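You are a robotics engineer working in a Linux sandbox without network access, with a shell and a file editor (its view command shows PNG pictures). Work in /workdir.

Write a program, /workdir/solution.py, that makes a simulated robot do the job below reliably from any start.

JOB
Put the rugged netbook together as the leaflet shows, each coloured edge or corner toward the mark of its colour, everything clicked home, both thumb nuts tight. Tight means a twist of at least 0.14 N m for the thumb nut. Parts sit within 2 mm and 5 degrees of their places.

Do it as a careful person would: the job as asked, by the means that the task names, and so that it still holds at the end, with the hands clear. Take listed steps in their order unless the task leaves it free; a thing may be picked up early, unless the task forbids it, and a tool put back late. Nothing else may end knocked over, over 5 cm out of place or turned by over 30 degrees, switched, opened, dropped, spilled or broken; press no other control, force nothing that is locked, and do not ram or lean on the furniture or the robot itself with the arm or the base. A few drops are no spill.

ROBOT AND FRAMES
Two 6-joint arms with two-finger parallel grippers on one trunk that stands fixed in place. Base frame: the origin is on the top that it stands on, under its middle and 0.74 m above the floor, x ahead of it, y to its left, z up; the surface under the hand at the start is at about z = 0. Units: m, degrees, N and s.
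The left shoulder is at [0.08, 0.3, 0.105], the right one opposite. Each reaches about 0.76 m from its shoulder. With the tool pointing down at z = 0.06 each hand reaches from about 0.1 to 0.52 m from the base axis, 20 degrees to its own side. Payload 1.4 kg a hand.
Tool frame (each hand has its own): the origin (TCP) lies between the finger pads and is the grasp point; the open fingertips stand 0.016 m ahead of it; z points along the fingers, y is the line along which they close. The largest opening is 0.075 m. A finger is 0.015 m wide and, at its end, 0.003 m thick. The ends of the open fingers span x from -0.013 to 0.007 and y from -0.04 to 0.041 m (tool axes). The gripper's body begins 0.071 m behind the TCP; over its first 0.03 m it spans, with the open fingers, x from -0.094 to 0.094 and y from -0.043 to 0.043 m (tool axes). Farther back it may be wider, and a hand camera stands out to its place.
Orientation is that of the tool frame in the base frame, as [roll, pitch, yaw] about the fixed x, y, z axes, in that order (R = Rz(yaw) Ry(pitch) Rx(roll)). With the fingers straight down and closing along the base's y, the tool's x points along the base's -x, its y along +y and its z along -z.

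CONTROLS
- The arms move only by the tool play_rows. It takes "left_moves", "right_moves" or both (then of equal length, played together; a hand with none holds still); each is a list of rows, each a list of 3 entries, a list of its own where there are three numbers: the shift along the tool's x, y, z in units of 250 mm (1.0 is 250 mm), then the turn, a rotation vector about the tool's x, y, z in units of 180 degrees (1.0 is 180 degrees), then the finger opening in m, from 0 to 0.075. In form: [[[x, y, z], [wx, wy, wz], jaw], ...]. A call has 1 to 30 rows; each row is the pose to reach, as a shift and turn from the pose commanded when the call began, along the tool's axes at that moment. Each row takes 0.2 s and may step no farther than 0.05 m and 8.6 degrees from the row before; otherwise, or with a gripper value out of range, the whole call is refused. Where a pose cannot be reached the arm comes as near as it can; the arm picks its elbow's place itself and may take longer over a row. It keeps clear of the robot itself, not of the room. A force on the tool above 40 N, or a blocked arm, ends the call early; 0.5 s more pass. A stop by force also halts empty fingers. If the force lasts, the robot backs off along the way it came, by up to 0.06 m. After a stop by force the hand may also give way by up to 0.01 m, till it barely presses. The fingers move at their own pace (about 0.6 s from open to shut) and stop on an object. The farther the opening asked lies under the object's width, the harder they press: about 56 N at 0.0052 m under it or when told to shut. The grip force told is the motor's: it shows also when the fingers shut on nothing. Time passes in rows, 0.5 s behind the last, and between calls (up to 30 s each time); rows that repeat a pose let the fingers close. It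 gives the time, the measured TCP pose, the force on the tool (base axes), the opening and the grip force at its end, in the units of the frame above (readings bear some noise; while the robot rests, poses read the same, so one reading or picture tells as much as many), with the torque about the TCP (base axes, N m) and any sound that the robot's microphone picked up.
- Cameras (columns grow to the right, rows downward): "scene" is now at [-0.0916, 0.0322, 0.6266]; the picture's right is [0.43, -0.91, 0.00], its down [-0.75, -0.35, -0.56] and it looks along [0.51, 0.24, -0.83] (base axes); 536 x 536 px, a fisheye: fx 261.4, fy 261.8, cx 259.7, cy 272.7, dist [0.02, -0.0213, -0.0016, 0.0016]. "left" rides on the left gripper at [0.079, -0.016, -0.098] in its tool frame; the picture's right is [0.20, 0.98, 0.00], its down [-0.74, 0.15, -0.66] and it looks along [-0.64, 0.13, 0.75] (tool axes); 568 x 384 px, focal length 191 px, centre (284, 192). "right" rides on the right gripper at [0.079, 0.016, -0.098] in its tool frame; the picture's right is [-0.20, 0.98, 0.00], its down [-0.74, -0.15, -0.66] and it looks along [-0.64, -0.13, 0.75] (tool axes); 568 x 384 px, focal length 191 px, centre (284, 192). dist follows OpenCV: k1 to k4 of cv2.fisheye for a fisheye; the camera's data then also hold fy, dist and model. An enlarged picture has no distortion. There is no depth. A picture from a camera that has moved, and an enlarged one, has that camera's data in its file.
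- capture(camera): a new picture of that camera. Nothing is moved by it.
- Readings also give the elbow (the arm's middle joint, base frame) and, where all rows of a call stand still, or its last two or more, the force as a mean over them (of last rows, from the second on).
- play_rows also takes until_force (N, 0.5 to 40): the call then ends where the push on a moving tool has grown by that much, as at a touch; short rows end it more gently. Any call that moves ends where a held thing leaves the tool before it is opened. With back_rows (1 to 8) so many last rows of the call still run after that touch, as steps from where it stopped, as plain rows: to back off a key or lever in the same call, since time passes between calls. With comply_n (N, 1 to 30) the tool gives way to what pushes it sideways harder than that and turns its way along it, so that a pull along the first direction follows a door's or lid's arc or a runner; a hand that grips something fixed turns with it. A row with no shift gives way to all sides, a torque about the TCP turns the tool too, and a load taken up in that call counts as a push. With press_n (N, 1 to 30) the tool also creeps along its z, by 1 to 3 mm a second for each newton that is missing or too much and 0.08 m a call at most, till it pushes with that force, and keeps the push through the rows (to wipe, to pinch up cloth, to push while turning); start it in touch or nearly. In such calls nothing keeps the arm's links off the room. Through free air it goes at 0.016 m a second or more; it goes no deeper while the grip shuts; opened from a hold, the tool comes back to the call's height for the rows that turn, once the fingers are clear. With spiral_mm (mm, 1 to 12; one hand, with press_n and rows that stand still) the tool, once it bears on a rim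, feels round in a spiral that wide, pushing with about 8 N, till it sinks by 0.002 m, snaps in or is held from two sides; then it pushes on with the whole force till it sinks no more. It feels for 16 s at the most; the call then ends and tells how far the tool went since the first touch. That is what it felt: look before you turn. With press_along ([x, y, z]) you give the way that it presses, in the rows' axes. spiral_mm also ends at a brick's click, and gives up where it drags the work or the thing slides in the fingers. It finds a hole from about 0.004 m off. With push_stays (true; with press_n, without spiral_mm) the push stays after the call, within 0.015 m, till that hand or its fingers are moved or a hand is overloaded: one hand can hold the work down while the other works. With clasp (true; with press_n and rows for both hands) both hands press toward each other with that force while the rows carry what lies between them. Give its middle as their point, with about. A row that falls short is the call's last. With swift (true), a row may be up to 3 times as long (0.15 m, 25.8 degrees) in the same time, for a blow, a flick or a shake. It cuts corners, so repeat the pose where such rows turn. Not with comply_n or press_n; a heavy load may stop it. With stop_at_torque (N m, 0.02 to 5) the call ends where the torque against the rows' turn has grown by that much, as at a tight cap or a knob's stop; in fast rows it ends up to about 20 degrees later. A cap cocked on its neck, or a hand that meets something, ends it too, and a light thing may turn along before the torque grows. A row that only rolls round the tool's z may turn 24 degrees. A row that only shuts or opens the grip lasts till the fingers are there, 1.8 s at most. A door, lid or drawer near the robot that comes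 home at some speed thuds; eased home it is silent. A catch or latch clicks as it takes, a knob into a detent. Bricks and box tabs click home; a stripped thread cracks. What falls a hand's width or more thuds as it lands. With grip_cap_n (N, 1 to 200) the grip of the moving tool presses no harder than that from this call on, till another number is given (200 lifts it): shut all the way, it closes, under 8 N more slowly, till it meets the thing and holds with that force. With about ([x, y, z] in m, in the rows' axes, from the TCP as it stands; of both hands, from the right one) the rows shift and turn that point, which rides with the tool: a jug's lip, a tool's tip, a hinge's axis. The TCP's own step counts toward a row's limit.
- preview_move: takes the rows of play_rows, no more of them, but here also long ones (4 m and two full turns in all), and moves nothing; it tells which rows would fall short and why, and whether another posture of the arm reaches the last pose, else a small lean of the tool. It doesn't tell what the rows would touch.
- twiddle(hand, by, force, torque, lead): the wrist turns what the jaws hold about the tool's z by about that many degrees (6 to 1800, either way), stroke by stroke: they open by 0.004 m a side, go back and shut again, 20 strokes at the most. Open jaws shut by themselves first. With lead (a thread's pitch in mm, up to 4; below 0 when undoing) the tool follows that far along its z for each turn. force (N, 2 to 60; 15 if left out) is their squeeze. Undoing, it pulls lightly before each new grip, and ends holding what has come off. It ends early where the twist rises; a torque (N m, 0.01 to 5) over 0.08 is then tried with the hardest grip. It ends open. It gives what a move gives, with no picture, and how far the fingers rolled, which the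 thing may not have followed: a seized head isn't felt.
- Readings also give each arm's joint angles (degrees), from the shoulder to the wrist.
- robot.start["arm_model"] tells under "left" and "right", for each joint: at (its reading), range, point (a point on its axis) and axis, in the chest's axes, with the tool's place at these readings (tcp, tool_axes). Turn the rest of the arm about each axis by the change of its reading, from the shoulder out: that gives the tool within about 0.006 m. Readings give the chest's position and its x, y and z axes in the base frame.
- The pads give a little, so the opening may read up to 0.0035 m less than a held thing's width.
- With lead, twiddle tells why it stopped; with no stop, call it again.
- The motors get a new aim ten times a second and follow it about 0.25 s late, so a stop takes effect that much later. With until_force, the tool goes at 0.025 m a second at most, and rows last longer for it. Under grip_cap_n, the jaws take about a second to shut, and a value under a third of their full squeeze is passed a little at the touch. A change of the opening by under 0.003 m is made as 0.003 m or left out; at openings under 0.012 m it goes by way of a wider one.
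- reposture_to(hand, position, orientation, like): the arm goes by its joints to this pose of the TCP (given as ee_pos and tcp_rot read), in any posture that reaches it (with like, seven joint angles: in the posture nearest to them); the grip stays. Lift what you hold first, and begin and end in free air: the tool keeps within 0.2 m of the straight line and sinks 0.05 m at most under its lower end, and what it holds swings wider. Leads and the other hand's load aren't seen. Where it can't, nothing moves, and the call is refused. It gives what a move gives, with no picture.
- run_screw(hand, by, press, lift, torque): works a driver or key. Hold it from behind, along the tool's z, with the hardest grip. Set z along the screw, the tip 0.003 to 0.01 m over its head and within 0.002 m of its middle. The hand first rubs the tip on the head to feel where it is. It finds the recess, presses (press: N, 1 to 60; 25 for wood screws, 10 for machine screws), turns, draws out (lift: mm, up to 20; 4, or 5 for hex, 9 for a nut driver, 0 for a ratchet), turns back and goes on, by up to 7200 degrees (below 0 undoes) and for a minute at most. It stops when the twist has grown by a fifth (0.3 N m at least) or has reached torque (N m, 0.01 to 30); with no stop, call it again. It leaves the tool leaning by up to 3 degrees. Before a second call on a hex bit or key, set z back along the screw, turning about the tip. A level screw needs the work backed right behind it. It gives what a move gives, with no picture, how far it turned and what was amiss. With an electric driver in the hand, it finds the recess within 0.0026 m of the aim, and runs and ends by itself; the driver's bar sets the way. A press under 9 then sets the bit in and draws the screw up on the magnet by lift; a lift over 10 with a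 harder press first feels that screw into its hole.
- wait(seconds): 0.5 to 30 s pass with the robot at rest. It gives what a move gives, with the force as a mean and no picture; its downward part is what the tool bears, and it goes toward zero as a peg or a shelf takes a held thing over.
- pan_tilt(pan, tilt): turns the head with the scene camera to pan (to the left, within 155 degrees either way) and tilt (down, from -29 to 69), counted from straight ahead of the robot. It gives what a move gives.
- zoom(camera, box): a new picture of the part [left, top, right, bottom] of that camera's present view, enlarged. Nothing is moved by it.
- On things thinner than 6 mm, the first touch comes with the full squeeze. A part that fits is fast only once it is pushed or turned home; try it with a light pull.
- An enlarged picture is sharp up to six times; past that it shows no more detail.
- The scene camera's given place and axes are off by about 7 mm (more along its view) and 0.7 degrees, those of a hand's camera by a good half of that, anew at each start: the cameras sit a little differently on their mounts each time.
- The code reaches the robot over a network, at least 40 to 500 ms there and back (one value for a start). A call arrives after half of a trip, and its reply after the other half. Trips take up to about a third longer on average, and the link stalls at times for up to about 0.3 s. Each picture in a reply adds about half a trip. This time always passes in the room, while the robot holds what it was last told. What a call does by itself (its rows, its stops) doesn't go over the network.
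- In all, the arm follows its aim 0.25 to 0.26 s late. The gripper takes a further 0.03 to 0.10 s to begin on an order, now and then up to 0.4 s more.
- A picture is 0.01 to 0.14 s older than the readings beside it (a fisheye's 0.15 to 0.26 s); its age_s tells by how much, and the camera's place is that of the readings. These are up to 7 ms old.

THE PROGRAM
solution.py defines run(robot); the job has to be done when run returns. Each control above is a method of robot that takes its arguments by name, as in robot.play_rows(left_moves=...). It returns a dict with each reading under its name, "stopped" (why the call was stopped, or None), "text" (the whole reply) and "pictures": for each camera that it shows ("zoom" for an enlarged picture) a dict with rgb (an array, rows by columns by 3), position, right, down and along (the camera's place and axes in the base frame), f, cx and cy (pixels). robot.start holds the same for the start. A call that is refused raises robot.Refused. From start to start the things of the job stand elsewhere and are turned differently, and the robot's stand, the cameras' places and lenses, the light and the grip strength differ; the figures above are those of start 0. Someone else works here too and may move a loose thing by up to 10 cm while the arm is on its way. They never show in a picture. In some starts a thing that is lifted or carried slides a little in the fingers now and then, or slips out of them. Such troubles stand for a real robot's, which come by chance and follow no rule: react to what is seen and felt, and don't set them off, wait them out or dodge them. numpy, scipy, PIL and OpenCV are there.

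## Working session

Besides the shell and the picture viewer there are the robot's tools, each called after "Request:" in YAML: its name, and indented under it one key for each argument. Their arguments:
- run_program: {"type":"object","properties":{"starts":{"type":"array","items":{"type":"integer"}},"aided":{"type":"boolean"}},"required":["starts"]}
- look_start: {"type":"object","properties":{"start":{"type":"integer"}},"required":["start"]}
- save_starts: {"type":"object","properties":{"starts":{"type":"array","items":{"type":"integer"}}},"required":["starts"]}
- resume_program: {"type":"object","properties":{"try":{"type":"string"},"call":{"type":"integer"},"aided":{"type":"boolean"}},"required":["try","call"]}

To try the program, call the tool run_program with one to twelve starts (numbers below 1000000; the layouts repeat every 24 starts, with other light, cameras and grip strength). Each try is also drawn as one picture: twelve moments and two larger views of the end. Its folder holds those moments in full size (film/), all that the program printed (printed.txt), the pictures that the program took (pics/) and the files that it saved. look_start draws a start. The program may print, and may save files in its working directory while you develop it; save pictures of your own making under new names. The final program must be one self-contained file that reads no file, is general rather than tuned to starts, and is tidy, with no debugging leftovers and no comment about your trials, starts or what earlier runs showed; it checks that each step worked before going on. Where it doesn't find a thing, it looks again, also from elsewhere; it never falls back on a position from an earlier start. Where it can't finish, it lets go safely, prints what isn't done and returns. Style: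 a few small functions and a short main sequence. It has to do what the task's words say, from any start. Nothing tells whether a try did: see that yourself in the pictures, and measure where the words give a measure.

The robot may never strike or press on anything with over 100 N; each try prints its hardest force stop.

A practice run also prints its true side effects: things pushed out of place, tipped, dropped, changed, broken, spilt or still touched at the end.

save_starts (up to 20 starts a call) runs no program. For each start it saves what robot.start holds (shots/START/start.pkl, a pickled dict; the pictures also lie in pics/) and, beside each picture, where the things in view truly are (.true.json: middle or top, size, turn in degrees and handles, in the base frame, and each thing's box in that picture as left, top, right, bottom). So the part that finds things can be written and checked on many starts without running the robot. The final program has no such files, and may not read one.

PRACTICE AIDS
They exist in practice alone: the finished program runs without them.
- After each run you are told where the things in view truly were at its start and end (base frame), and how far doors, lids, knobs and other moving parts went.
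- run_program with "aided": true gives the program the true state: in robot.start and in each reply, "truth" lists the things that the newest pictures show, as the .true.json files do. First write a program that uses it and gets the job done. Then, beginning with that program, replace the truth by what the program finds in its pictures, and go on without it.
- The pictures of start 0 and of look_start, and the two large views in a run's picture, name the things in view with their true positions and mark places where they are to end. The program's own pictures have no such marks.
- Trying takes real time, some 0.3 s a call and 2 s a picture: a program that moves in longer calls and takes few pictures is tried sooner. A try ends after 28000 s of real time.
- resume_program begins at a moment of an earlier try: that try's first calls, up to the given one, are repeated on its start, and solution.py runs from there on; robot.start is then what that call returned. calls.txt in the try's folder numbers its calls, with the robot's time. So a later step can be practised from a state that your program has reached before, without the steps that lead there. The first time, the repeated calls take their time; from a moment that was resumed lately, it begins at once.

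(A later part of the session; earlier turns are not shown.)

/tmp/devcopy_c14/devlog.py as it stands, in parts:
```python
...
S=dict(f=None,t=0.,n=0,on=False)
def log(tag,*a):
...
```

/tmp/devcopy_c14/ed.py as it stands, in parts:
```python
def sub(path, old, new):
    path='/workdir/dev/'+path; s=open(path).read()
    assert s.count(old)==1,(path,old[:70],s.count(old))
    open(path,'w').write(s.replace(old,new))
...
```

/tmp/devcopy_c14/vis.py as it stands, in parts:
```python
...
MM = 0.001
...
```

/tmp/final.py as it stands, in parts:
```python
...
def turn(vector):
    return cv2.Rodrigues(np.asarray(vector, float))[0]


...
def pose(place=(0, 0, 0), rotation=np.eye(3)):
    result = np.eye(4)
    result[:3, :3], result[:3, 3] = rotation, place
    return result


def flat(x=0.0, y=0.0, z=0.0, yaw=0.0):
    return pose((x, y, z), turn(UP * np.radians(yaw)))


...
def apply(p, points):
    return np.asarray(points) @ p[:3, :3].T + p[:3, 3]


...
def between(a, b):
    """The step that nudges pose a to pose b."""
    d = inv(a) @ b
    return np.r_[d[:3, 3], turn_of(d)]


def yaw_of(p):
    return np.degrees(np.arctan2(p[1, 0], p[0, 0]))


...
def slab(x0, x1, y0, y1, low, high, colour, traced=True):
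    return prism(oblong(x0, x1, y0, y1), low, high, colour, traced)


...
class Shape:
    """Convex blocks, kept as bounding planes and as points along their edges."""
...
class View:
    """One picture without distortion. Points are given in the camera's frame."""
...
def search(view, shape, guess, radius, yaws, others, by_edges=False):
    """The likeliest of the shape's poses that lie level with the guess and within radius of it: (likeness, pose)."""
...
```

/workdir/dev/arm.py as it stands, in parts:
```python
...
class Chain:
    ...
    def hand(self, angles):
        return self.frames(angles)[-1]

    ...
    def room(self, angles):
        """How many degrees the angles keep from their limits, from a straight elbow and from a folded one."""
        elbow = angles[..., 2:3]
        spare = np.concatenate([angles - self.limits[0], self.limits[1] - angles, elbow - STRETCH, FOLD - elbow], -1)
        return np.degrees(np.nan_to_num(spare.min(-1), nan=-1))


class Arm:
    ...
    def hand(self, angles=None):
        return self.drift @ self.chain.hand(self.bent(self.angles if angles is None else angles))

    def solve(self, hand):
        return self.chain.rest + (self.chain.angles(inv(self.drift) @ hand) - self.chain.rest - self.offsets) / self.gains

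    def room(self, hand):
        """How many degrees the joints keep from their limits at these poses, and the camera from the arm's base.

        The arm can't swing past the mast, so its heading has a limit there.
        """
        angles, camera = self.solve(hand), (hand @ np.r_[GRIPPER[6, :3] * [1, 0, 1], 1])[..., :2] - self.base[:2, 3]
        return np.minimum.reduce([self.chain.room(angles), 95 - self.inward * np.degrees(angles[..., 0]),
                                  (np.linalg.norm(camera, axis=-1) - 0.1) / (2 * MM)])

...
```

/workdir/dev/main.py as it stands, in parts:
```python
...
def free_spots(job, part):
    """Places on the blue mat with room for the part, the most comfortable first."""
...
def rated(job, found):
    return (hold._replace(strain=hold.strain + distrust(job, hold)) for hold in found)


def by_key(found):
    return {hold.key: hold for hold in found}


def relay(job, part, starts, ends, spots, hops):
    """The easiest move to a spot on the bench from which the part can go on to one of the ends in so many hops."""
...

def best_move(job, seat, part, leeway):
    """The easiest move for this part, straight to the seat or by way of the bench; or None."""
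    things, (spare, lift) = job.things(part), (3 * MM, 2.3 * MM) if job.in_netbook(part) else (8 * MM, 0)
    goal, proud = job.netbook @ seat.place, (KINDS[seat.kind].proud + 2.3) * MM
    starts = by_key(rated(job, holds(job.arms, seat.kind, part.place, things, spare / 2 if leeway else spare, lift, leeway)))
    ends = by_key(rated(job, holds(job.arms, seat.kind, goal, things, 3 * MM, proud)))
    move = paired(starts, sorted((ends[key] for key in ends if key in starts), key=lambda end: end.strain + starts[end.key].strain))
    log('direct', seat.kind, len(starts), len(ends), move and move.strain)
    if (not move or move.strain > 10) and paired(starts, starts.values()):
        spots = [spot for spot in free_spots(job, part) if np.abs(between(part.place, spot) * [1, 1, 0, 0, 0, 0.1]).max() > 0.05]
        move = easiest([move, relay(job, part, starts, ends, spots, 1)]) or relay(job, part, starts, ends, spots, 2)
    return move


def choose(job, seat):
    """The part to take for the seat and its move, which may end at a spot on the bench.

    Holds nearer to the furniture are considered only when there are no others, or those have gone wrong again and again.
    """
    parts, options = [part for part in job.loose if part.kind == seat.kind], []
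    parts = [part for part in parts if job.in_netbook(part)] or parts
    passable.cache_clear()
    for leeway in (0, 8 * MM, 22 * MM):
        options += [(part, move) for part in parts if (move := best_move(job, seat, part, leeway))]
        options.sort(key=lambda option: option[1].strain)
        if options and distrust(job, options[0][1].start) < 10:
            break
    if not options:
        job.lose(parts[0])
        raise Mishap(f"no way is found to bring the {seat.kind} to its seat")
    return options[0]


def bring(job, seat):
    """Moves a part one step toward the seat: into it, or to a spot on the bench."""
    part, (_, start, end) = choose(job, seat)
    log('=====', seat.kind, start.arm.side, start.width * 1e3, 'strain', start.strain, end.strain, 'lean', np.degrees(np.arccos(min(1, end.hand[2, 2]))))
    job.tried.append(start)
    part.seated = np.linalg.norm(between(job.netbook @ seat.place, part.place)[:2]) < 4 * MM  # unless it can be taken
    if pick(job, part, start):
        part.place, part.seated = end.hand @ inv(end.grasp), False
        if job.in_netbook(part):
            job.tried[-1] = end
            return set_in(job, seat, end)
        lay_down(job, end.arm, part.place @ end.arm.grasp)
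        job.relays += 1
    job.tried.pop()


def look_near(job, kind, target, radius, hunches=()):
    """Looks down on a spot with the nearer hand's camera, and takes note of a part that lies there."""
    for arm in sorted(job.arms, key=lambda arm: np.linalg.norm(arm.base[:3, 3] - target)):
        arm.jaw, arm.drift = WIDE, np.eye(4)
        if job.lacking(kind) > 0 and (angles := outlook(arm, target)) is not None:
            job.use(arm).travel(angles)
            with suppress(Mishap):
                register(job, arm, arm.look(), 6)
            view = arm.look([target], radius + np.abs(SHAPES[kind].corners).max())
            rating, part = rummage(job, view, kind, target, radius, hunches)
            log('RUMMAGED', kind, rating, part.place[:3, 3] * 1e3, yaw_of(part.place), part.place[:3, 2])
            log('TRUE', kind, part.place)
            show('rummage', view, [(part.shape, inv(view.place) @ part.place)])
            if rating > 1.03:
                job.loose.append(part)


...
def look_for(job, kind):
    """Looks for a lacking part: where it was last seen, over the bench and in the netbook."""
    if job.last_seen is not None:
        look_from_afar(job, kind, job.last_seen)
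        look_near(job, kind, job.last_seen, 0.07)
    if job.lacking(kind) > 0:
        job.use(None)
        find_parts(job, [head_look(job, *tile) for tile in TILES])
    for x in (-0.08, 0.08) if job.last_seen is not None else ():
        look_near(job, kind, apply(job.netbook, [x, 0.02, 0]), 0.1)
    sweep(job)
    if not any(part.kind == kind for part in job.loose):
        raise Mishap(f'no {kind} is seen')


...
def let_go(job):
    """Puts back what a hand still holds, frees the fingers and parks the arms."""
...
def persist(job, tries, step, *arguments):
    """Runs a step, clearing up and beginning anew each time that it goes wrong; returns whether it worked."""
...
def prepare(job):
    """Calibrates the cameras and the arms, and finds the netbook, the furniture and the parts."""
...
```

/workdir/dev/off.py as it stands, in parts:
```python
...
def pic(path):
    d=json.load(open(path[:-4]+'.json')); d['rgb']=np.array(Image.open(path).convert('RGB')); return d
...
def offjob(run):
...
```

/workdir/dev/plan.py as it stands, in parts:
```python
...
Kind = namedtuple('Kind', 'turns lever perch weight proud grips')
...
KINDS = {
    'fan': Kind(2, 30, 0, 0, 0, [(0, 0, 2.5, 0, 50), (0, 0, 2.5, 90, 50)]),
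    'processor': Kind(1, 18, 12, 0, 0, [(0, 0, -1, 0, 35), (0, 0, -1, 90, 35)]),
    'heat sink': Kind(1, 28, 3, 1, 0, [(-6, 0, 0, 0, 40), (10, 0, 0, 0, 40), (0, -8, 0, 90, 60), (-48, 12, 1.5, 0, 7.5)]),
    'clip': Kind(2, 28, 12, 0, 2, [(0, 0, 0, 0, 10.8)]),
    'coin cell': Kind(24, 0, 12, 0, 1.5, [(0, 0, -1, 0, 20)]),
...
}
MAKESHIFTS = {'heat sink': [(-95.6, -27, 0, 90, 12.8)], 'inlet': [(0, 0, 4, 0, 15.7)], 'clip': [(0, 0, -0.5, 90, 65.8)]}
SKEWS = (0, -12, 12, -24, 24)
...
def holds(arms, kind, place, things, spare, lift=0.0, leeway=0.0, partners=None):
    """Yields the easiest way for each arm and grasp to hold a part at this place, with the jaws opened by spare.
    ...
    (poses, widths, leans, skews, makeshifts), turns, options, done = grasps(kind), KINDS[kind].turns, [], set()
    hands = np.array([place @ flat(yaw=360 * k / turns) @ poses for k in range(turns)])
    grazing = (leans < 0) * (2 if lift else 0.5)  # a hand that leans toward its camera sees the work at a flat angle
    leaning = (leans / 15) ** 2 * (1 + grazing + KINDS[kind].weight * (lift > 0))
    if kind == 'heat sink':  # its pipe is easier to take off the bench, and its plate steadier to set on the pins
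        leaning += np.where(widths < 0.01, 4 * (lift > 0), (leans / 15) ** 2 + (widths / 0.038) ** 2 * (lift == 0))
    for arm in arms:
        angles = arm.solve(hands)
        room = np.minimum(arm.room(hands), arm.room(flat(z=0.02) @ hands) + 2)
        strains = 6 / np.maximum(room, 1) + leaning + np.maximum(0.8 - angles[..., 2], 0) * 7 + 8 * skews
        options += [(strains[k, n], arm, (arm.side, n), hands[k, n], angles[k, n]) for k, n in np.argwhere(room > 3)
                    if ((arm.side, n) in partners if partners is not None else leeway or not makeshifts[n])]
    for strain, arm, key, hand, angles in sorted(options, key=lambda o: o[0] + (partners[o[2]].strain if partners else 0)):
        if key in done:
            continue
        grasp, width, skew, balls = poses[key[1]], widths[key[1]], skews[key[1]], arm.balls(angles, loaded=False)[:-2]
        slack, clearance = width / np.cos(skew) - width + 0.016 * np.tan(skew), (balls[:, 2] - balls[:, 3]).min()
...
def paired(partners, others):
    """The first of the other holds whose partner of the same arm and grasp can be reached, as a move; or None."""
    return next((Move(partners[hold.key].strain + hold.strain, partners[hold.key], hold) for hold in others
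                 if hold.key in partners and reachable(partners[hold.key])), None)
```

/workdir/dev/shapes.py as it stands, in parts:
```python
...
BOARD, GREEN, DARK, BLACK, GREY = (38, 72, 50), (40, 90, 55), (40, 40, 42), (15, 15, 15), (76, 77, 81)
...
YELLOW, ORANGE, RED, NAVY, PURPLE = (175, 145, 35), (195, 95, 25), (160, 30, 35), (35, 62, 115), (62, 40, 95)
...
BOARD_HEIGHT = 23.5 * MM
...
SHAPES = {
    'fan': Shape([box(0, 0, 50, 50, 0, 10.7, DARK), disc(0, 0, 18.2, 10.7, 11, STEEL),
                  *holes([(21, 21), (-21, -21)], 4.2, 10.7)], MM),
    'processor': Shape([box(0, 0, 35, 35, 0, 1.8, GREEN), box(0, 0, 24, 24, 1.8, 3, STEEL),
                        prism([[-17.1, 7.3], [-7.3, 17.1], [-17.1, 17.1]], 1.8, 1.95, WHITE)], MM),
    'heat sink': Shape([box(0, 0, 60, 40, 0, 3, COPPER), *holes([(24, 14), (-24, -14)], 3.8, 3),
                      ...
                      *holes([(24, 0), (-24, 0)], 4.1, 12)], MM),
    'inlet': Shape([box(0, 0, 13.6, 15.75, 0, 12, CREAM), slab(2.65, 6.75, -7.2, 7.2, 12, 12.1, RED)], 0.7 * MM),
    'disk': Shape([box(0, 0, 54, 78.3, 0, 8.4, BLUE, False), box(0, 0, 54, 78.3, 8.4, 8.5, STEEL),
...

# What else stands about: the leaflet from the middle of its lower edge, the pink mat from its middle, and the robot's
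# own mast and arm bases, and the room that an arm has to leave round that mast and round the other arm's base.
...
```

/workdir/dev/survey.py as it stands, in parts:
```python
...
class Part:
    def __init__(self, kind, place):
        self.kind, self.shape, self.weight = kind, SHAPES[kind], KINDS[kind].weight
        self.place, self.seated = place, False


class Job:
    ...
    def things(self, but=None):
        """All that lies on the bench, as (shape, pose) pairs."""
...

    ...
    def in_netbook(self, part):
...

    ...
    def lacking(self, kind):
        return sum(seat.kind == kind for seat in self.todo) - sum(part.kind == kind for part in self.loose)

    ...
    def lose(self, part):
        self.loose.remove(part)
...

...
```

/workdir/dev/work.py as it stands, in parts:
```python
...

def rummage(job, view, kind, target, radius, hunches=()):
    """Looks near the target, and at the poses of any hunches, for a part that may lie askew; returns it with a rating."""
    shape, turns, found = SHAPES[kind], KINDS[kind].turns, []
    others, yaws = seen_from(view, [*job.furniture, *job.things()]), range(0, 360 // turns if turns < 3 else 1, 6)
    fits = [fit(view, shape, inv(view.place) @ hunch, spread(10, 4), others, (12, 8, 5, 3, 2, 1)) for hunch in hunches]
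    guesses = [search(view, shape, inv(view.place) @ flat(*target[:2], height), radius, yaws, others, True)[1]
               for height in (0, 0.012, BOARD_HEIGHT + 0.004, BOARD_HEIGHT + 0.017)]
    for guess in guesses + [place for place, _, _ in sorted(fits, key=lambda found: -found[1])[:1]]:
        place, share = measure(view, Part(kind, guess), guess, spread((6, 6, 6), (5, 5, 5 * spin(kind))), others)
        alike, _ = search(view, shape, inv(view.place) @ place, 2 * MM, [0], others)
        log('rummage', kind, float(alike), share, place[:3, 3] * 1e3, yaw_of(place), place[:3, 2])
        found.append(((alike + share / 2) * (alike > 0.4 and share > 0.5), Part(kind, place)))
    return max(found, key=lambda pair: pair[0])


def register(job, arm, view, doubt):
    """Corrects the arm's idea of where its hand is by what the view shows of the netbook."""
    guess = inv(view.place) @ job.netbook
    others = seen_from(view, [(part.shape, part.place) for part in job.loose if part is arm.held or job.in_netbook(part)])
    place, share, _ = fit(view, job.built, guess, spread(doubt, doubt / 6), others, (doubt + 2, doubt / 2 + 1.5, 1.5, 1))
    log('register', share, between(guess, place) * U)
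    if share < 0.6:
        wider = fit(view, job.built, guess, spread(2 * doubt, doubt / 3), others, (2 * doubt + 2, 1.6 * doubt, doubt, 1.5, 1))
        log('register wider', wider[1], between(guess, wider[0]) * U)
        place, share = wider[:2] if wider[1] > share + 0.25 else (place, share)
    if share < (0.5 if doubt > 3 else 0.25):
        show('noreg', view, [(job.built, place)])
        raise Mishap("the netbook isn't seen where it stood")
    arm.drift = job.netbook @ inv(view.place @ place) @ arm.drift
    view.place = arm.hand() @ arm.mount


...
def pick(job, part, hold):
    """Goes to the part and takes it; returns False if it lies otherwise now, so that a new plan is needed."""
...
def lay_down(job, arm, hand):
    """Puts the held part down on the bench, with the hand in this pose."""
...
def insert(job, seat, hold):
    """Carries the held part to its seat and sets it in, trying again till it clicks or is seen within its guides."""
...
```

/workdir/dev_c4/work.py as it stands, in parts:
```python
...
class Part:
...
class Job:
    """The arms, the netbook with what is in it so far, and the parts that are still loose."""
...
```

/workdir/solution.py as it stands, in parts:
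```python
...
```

View /workdir/tmp/m0.png

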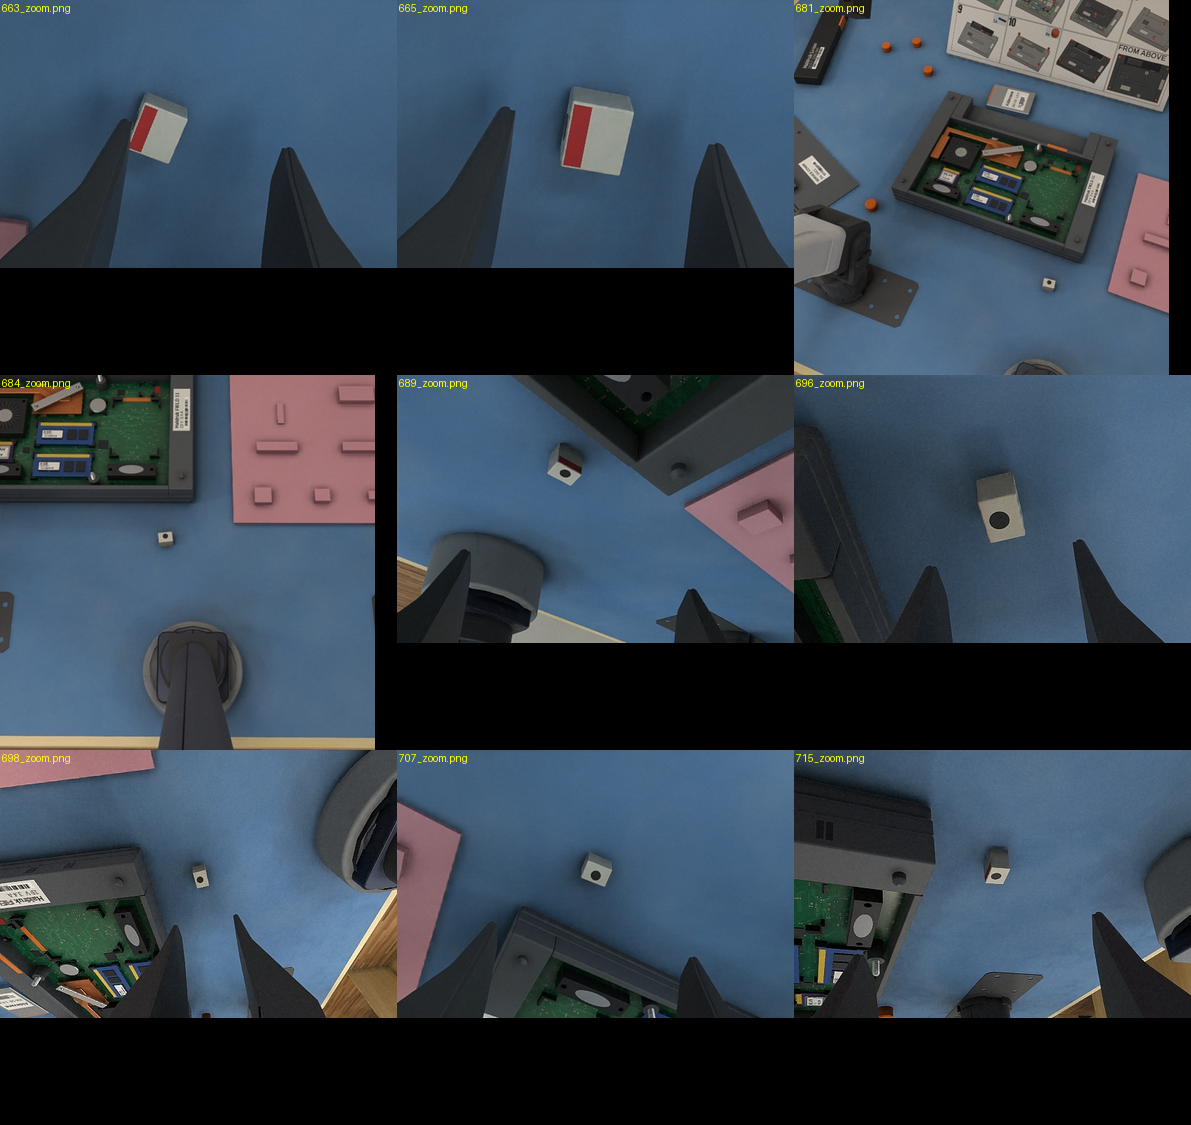

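```bash
cd /workdir/dev; cat > e16.py <<'EOF'
from ed import *
sub('arm.py','''    def room(self, hand):
        """How many degrees the joints keep from their limits at these poses, and the camera from the arm's base.
''','''    def room(self, hand, leeway=0.0):
        """How many degrees the joints keep from their limits at these poses, and the camera from the arm's base.
''')
sub('arm.py',"(np.linalg.norm(camera, axis=-1) - 0.1) / (2 * MM)])","(np.linalg.norm(camera, axis=-1) - 0.1 + leeway) / (2 * MM)])")
sub('plan.py',"room = np.minimum(arm.room(hands), arm.room(flat(z=0.02) @ hands) + 2)","room = np.minimum(arm.room(hands, leeway), arm.room(flat(z=0.02) @ hands, leeway) + 2)")
sub('shapes.py',"slab(2.65, 6.75, -7.2, 7.2, 12, 12.1, RED)], 0.7 * MM),","slab(2.65, 6.75, -7.2, 7.2, 12, 12.1, RED),\n                    slab(6.8, 6.85, -2.9, 2.9, 4, 9.8, DARK, False)], 0.7 * MM),")
sub('shapes.py',"# What else stands about:",'''
def toppled(shape, yaw, quarters):
    """The shape, with its blocks made boxes, after a turn by yaw and a fall by so many quarter turns backward about y."""
    fall = pose(rotation=turn([0, -quarters * np.pi / 2, 0])) @ flat(yaw=yaw)
    corners, blocks = apply(fall, shape.corners), []
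    foot = np.r_[(corners.min(0) + corners.max(0))[:2] / 2, corners[:, 2].min()]
    for lower, upper, colour, traced in shape.blocks:
        points = (apply(fall, np.r_[lower, upper]) - foot) / MM
        blocks.append(slab(*np.c_[points.min(0), points.max(0)].ravel(), colour, traced and len(lower) == 4))
    return Shape(blocks, MM)


# The chunky parts may fall over when they slip. Each way of lying is a kind of its own: (upright kind, yaw, quarters).
FALLEN = {f'fallen {kind} ({yaw}, {quarters})': (kind, yaw, quarters) for kind, yaw, quarters in [
    *product(['inlet'], (0, 90, 180, 270), [1]), ('inlet', 0, 2), ('speaker', 90, 1), ('speaker', 90, 2)]}
SHAPES.update({name: toppled(SHAPES[kind], *fall) for name, (kind, *fall) in FALLEN.items()})

# What else stands about:''')
sub('plan.py',"MAKESHIFTS = {","KINDS.update({name: Kind(1, 8, 0, 0, 0, [(0, 0, 3, 0, np.ptp(SHAPES[name].corners[:, 1]) / MM)]) for name in FALLEN})\nMAKESHIFTS = {")
sub('survey.py',"        self.place, self.seated = place, False","        self.place, self.seated, self.sort = place, False, FALLEN.get(kind, [kind])[0]")
sub('survey.py',"- sum(part.kind == kind for part in self.loose)","- sum(part.sort == kind for part in self.loose)")
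sub('main.py','''def best_move(job, seat, part, leeway):''','''def goals_for(job, seat, part):
    """Where the part is to go: into the seat or, if it has fallen over, onto an edge from which it tips toward its base."""
    if part.kind not in FALLEN:
        return [job.netbook @ seat.place]
    roll = pose(rotation=turn([0, np.radians(65), 0]))
    return [spot @ flat(z=-apply(roll, part.shape.corners)[:, 2].min()) @ roll for spot in free_spots(job, part)[:40]]


def best_move(job, seat, part, leeway):''')
sub('main.py','''    goal, proud = job.netbook @ seat.place, (KINDS[seat.kind].proud + 2.3) * MM
    starts = by_key(rated(job, holds(job.arms, seat.kind, part.place, things, spare / 2 if leeway else spare, lift, leeway)))
    ends = by_key(rated(job, holds(job.arms, seat.kind, goal, things, 3 * MM, proud)))
''','''    proud = (KINDS[part.kind].proud + 2.3) * MM
    starts = by_key(rated(job, holds(job.arms, part.kind, part.place, things, spare / 2 if leeway else spare, lift, leeway)))
    ends = (hold for goal in goals_for(job, seat, part) for hold in holds(job.arms, part.kind, goal, things, 3 * MM, proud))
    ends = by_key(sorted(rated(job, ends), key=lambda end: -end.strain))
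''')
sub('main.py',"parts, options = [part for part in job.loose if part.kind == seat.kind], []","parts, options = [part for part in job.loose if part.sort == seat.kind], []")
sub('main.py','''    part.seated = np.linalg.norm(between(job.netbook @ seat.place, part.place)[:2]) < 4 * MM  # unless it can be taken
''','''    off = np.linalg.norm(between(job.netbook @ seat.place, part.place)[:2])
    part.seated = off < 4 * MM and part.kind not in FALLEN  # unless it can be taken
''')
sub('main.py','''        job.relays += 1
''','''        job.relays += 1
        if part.kind in FALLEN:  # how it lies now has to be seen
            job.lose(part)
''')
sub('main.py','''            rating, part = rummage(job, view, kind, target, radius, hunches)
''','''            rating, part = rummage(job, view, kind, target, radius, hunches)
            for name in [name for name in FALLEN if FALLEN[name][0] == kind and rating < 1.25]:
                other, fallen = rummage(job, view, name, target, radius)
                rating, part = (other - 0.05, fallen) if other - 0.05 > rating else (rating, part)
''')
sub('main.py',"    if not any(part.kind == kind for part in job.loose):","    if not any(part.sort == kind for part in job.loose):")
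EOF
python3 e16.py
cat > t_fall.py <<'EOF'
from off import *
job,V=offjob('025_start14'); job.netbook=flat(.2885,.15,BOARD_HEIGHT,-90); job.loose=[]
for n,kind in [a.split(':') for a in sys.argv[1:]]:
    v=View(pic(f'/workdir/runs/035_start38/pics/{n}_zoom.png')); v.place=v.told; v.blind=[]
    target=np.array([.157,.031,.02]) if int(n)>670 else np.array([.093,.079,.02])
    for name in [kind]+[k for k in FALLEN if FALLEN[k][0]==kind]:
        t=time.time(); r,p=rummage(job,v,name,target,.07)
        print(n,name,round(r,2),(p.place[:3,3]*1e3).round(),round(yaw_of(p.place)),p.place[:3,2].round(2),round(time.time()-t,1),flush=True)
EOF
(timeout 80 python3 t_fall.py 689:inlet 663:inlet > /tmp/f1.txt 2>&1 &); timeout 80 python3 t_fall.py 707:inlet 715:inlet; cat /tmp/f1.txt
```

```text
707 inlet 0.92 [153.  21.  11.] 5 [-0.13  0.04  0.99] 50.6
707 fallen inlet (0, 1) 1.38 [153.  21.   9.] -174 [0.01 0.01 1.  ] 19.8
689 inlet 1.16 [148.  23.  -0.] 3 [ 0.04 -0.02  1.  ] 55.1
```

```bash
cd /workdir/dev; cat > e16b.py <<'EOF'
from ed import *
sub('work.py','''def rummage(job, view, kind, target, radius, hunches=()):''','''def rummage(job, view, kind, target, radius, hunches=(), heights=(0, 0.012, BOARD_HEIGHT + 0.004, BOARD_HEIGHT + 0.017)):''')
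sub('work.py','''    guesses = [search(view, shape, inv(view.place) @ flat(*target[:2], height), radius, yaws, others, True)[1]
               for height in (0, 0.012, BOARD_HEIGHT + 0.004, BOARD_HEIGHT + 0.017)]
''','''    guesses = [search(view, shape, inv(view.place) @ flat(*target[:2], z), radius, yaws, others, True)[1] for z in heights]
''')
sub('work.py','''def register(job, arm, view, doubt):''','''def reconsider(job, view, rating, part):
    """The rated part or, where that fits the view better, such a part that lies there fallen over."""
    target, found = part.place[:3, 3], [(rating + 0.05, part)]
    for name, (kind, *_) in FALLEN.items():
        if kind == part.kind and rating < 1.3:
            found.append(rummage(job, view, name, target, 0.02, heights=[target[2] * job.in_netbook(part)]))
    best = max(found, key=lambda pair: pair[0])
    return (rating, part) if best[1] is part else best


def register(job, arm, view, doubt):''')
sub('main.py','''            rating, part = rummage(job, view, kind, target, radius, hunches)
            for name in [name for name in FALLEN if FALLEN[name][0] == kind and rating < 1.25]:
                other, fallen = rummage(job, view, name, target, radius)
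                rating, part = (other - 0.05, fallen) if other - 0.05 > rating else (rating, part)
''','''            rating, part = reconsider(job, view, *rummage(job, view, kind, target, radius, hunches))
''')
EOF
python3 e16b.py
cat > exp12.py <<'EOF'
import sys; sys.path.insert(0,'/workdir/dev')
import main
from main import *
import devlog,os,pickle,traceback
def tip(job,kind,yaw,deg):
    part=min((p for p in job.loose if p.kind==kind),key=lambda p:abs(np.hypot(p.place[0,3]-.06,abs(p.place[1,3])-.3)-.36)); things=job.things(part)
    roll=pose(rotation=turn([0,np.radians(deg),0]))@flat(yaw=yaw); spots=free_spots(job,part)
    starts=by_key(holds(job.arms,kind,part.place,things,.008,0,.001))
    ends=[h for s in spots[:40] for h in holds(job.arms,kind,s@flat(z=-apply(roll,part.shape.corners)[:,2].min())@roll,things,.003,.002,.001)]
    ends=by_key(sorted((h for h in ends if h.slack<1e-4),key=lambda h:-h.strain))
    m=paired(starts,sorted((ends[k] for k in ends if k in starts),key=lambda e:e.strain+starts[e.key].strain))
    if not m:
        m=relay(job,part,starts,ends,spots,1); log('TIP relay')
        pick(job,part,m.start); part.place=m.end.hand@inv(m.end.grasp); lay_down(job,m.end.arm,part.place@m.end.arm.grasp); return tip(job,kind,yaw,deg)
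    pick(job,part,m.start); part.place=m.end.hand@inv(m.end.grasp); lay_down(job,m.end.arm,part.place@m.end.arm.grasp); job.lose(part); log('TIPPED',kind)
    job.loose=[p for p in job.loose if p.kind!=kind] if kind=='speaker' else job.loose
def work(robot):
    st=int(os.getcwd().split('start')[-1]); job=Job(robot)
    kind,how={24:('foot',None),0:('foot',None),1:('inlet',(0,-70)),2:('speaker',(90,-70))}[st]
    job.todo=[s for s in SEATS if s.kind==kind] if kind=='foot' else [s for s in SEATS if s.kind==kind][:1]
    full=job.todo; job.todo=SEATS[:]; keep=main.sweep; main.sweep=lambda job:None
    prepare(job); job.todo=full
    if kind=='foot':
        job.loose=[p for p in job.loose if p.kind!='foot']+[Part('foot',flat(.161,.29))]; job.todo=full[:1]
    else: tip(job,kind,*how)
    log('RESULT',persist(job,2,fill,job.todo[0])); let_go(job)
def run(robot):
    devlog.S['on']=True
    try: work(robot)
    except Exception: log('CRASH',traceback.format_exc())
EOF
cat > t_fall.py <<'EOF'
from off import *
job,V=offjob('025_start14'); job.netbook=flat(.2885,.15,BOARD_HEIGHT,-90); job.loose=[]
if sys.argv[1]=='see':
    v=View(pic(f'/workdir/runs/035_start38/pics/689_zoom.png')); v.place=v.told; v.blind=[]
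    t=time.time(); r,p=reconsider(job,v,1.16,Part('inlet',flat(.148,.023))); print(p.kind,r,(p.place[:3,3]*1e3).round(),yaw_of(p.place),time.time()-t)
else:
    for kind,place,seat in (('fallen inlet (0, 1)',flat(.157,.031,0,-174),SEATS[10]),):
        part=Part(kind,place); job.loose=[part]; t=time.time(); p,m=choose(job,seat)
        print(kind,m.strain,m.start.arm.side,np.degrees(m.start.arm.solve(m.start.hand)).round(),np.degrees(m.start.arm.solve(m.end.hand)).round(),(m.end.hand@inv(m.end.grasp))[:3,2:].T,time.time()-t,flush=True)
    job.netbook=flat(.288,.15,BOARD_HEIGHT,-90); part=Part('foot',flat(.159,.291)); job.loose=[part]; t=time.time(); p,m=choose(job,SEATS[-1])
    print(m.strain,m.start.leeway,np.degrees(m.start.arm.solve(m.start.hand)).round(),m.end.hand[:3,3],time.time()-t)
EOF
(timeout 50 python3 t_fall.py see > /tmp/f1.txt 2>&1 &); timeout 50 python3 t_fall.py plan; cat /tmp/f1.txt; cat devlog.py | head -40
```

```text
fallen inlet (0, 1) 11.42492756025828 left [ -62.   11.  104. -115.    0.   68.] [ -70.   22.   89. -111.    0.   25.] [[ 0.    0.    1.  ]
 [ 0.15 -0.    0.  ]] 8.944720268249512
19.180900076457064 0.008 [  35.   14.  123. -100.  -16.   20.] [0.41 0.01 0.05] 7.224502086639404
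import numpy as np, os, cv2, time
T0=time.time()
np.set_printoptions(precision=2,suppress=True,linewidth=250)
S=dict(f=None,t=0.,n=0,on=False)
def log(tag,*a):
    if not S['on']: return
    if S['f'] is None: S['f']=open('log.txt','w')
    if tag=='views':
        import pickle; pickle.dump([(v.rgb.astype(np.uint8),v.f,v.centre,v.told,v.place) for v in a[0]],open('views.pkl','wb')); return
    if tag=='truth':
        S['truth']=a[0].get('truth'); return
    if tag=='TRUE':
        T=S.get('truth')
        if not T: return
        import truth as tr
        from vis import between
        T=T['things'] if isinstance(T,dict) else T
        if not S.get('shown'): S['shown']=1; print('TRUTH',T,file=S['f'],flush=True)
        kind,place=a; c=[t for t in T if tr.NAMES.get(t['name'])==kind]
        if c:
            t=min(c,key=lambda t:np.linalg.norm(np.array(t['centre'])-place[:3,3]))
            print('%.0f'%S['t'],'TRUE',kind,(np.array(t['centre'])*1e3).round(1),t['yaw'],'tilt',t['tilt'],t['foot_top_z'],'mine',(place[:3,3]*1e3).round(1),file=S['f'],flush=True)
        return
    if tag=='reply':
        r=a[0]; S['t']=r.get('t',S['t'])
        open('texts.txt','a').write(r.get('text','')+'\n\n')
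        odd={k:v for k,v in r.items() if not k.startswith(('left_','right_','chest','head')) and k not in('t','text','pictures','truth','arm_model','stops so far') and 'joints allow' not in k and v}
        if odd: print('%.1f'%S['t'],'REPLY',odd,file=S['f'],flush=True)
        return
    print('%.0f/%.0f'%(S['t'],time.time()-T0),tag,*[('%.2f'%x if isinstance(x,(float,np.floating)) else x) for x in a],file=S['f'],flush=True)
def show(tag,view,scene):
    if not S['on']: return
    from tools import draw
    S['n']+=1; os.makedirs('ov',exist_ok=True)
    cv2.imwrite('ov/%03d_%s.jpg'%(S['n'],tag.replace(' ','_')),draw(view,scene,s=1,others=getattr(view,'blind',()),rot=hasattr(view,'blind') and bool(view.blind)),[cv2.IMWRITE_JPEG_QUALITY,88])
    import pickle, shapes
    names={id(v):k for k,v in shapes.SHAPES.items()}
    pickle.dump(dict(n=S['n'],t=S['t'],tag=tag,f=view.f,centre=view.centre,told=view.told,place=view.place,truth=S.get('truth'),scene=[(names.get(id(s),len(s.blocks)),p) for s,p in scene],blind=[(s.corners[:,1].max(),p) for s,p in view.blind]),open('meta.pkl','ab'))
    log('pic',S['n'],tag)
U=[1e3,1e3,1e3,57.3,57.3,57.3]
```

```bash
cd /workdir/dev; cat /tmp/f1.txt; cp exp12.py /workdir/solution.py
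```

```text
fallen inlet (0, 1) 1.3444943677295338 [154.  27.   7.] -173.86671533601114 25.589478015899658
```

Request:
run_program:
  starts: [24,1,2]
  aided: true

```text
start 24: the program ran to its end; ended at 293 s after 118 calls; force stops 0; side effects: none; picture: runs/037_start24/film.png
truly, at the start (base frame, m): processor middle [0.176, -0.091, 0.014], turned 7.0 degrees; blower fan middle [0.487, 0.285, 0.006], turned 106.0 degrees; copper heat sink middle [0.374, -0.286, 0.009], turned 82.0 degrees; slim disk middle [0.499, 0.421, 0.005], turned 0.0 degrees; charging inlet middle [0.479, -0.025, 0.006], turned -136.0 degrees; speaker middle [0.139, 0.057, 0.006], turned -3.0 degrees; speaker middle [0.468, 0.171, 0.006], turned 124.0 degrees; service cover middle [0.15, 0.533, 0.006], turned -101.0 degrees; spring clip middle [0.215, -0.272, 0.014], turned -23.0 degrees; blue memory board middle [0.245, -0.102, 0.014], turned -83.0 degrees; blue memory board middle [0.258, -0.206, 0.014], turned -83.0 degrees; wireless card middle [0.185, -0.16, 0.014], turned -83.0 degrees; coin cell middle [0.193, -0.22, 0.014], turned -83.0 degrees; netbook battery middle [0.416, 0.479, 0.01], turned -90.0 degrees; rubber foot middle [0.32, 0.336, 0.007], turned -8.0 degrees; rubber foot middle [0.159, 0.291, 0.007], turned 154.0 degrees
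truly, at the end (base frame, m): processor middle [0.176, -0.091, 0.014], turned 7.0 degrees; blower fan middle [0.487, 0.285, 0.006], turned 106.0 degrees; copper heat sink middle [0.374, -0.286, 0.009], turned 82.0 degrees; slim disk middle [0.499, 0.421, 0.005], turned 0.0 degrees; speaker middle [0.139, 0.057, 0.006], turned -3.0 degrees; speaker middle [0.468, 0.171, 0.006], turned 124.0 degrees; service cover middle [0.151, 0.529, 0.006], turned -100.0 degrees; spring clip middle [0.215, -0.272, 0.014], turned -23.0 degrees; blue memory board middle [0.245, -0.102, 0.014], turned -83.0 degrees; blue memory board middle [0.258, -0.206, 0.014], turned -83.0 degrees; wireless card middle [0.185, -0.16, 0.014], turned -83.0 degrees; coin cell middle [0.193, -0.22, 0.014], turned -83.0 degrees; netbook battery middle [0.416, 0.479, 0.01], turned -90.0 degrees; rubber foot middle [0.32, 0.336, 0.007], turned -8.0 degrees; rubber foot middle [0.222, 0.287, 0.045], turned 5.0 degrees; rubber foot middle [0.66, 0.398, 0.007], turned -59.0 degrees

start 1: the program ran to its end; ended at 626 s after 203 calls; force stops 0; side effects: none; picture: runs/037_start1/film.png
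truly, at the start (base frame, m): processor middle [0.231, -0.007, 0.014], turned -2.0 degrees; blower fan middle [0.438, 0.353, 0.006], turned -165.0 degrees; copper heat sink middle [0.461, -0.166, 0.005], turned -173.0 degrees; slim disk middle [0.445, 0.236, 0.005], turned -1.0 degrees; charging inlet middle [0.415, 0.134, 0.006], turned 32.0 degrees; speaker middle [0.494, -0.053, 0.006], turned -147.0 degrees; speaker middle [0.439, 0.075, 0.006], turned 102.0 degrees; service cover middle [0.096, 0.549, 0.006], turned -132.0 degrees; spring clip middle [0.24, -0.193, 0.014], turned -32.0 degrees; blue memory board middle [0.297, -0.03, 0.014], turned -92.0 degrees; blue memory board middle [0.294, -0.135, 0.014], turned -92.0 degrees; wireless card middle [0.229, -0.077, 0.014], turned -92.0 degrees; coin cell middle [0.227, -0.137, 0.014], turned -92.0 degrees; thumb nut middle [0.215, -0.322, 0.005], turned -86.0 degrees; thumb nut middle [0.299, -0.301, 0.005], turned 121.0 degrees; netbook battery middle [0.384, 0.547, 0.01], turned -90.0 degrees
truly, at the end (base frame, m): processor middle [0.231, -0.007, 0.014], turned -2.0 degrees; blower fan middle [0.438, 0.353, 0.006], turned -165.0 degrees; copper heat sink middle [0.461, -0.166, 0.005], turned -173.0 degrees; slim disk middle [0.445, 0.236, 0.005], turned -1.0 degrees; charging inlet middle [0.304, 0.108, 0.029], turned -90.0 degrees; speaker middle [0.494, -0.053, 0.006], turned -147.0 degrees; speaker middle [0.439, 0.075, 0.006], turned 102.0 degrees; service cover middle [0.096, 0.549, 0.006], turned -132.0 degrees; spring clip middle [0.24, -0.193, 0.014], turned -32.0 degrees; blue memory board middle [0.297, -0.03, 0.014], turned -92.0 degrees; blue memory board middle [0.294, -0.135,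 0.014], turned -92.0 degrees; wireless card middle [0.229, -0.077, 0.014], turned -92.0 degrees; thumb nut middle [0.215, -0.322, 0.005], turned -86.0 degrees; thumb nut middle [0.299, -0.301, 0.005], turned 121.0 degrees; netbook battery middle [0.384, 0.547, 0.01], turned -90.0 degrees; rubber foot middle [0.276, 0.394, 0.007], turned -93.0 degrees

start 2: the program ran to its end; ended at 725 s after 305 calls; force stops 0; side effects: none; picture: runs/037_start2/film.png
truly, at the start (base frame, m): processor middle [0.108, -0.031, 0.014], turned 7.0 degrees; blower fan middle [0.607, 0.513, 0.006], turned 122.0 degrees; copper heat sink middle [0.353, -0.241, 0.007], turned -67.0 degrees; slim disk middle [0.433, 0.262, 0.005], turned 82.0 degrees; charging inlet middle [0.315, 0.408, 0.006], turned -127.0 degrees; speaker middle [0.363, -0.038, 0.006], turned 63.0 degrees; speaker middle [0.502, -0.077, 0.006], turned 17.0 degrees; service cover middle [0.123, 0.504, 0.006], turned 5.0 degrees; spring clip middle [0.146, -0.213, 0.014], turned -23.0 degrees; blue memory board middle [0.177, -0.043, 0.014], turned -83.0 degrees; blue memory board middle [0.19, -0.147, 0.014], turned -83.0 degrees; wireless card middle [0.117, -0.101, 0.014], turned -83.0 degrees; coin cell middle [0.124, -0.16, 0.014], turned -83.0 degrees; thumb nut middle [0.176, -0.305, 0.005], turned 59.0 degrees; thumb nut middle [0.403, 0.164, 0.005], turned -167.0 degrees; netbook battery middle [0.381, 0.496, 0.01], turned -89.0 degrees
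truly, at the end (base frame, m): processor middle [0.108, -0.031, 0.014], turned 7.0 degrees; blower fan middle [0.607, 0.513, 0.006], turned 122.0 degrees; copper heat sink middle [0.353, -0.241, 0.007], turned -67.0 degrees; slim disk middle [0.433, 0.262, 0.005], turned 82.0 degrees; charging inlet middle [0.315, 0.408, 0.006], turned -127.0 degrees; speaker middle [0.395, -0.044, 0.008], turned 179.0 degrees; speaker middle [0.183, 0.278, 0.029], turned 90.0 degrees; service cover middle [0.123, 0.504, 0.006], turned 5.0 degrees; spring clip middle [0.146, -0.213, 0.014], turned -23.0 degrees; blue memory board middle [0.177, -0.043, 0.014], turned -83.0 degrees; blue memory board middle [0.19, -0.147, 0.014], turned -83.0 degrees; wireless card middle [0.117, -0.101, 0.014], turned -83.0 degrees; coin cell middle [0.124, -0.16, 0.014], turned -83.0 degrees; thumb nut middle [0.176, -0.305, 0.005], turned 59.0 degrees; thumb nut middle [0.403, 0.164, 0.005], turned -167.0 degrees; netbook battery middle [0.381, 0.496, 0.01], turned -89.0 degrees
the speaker doesn't go into its seat
```

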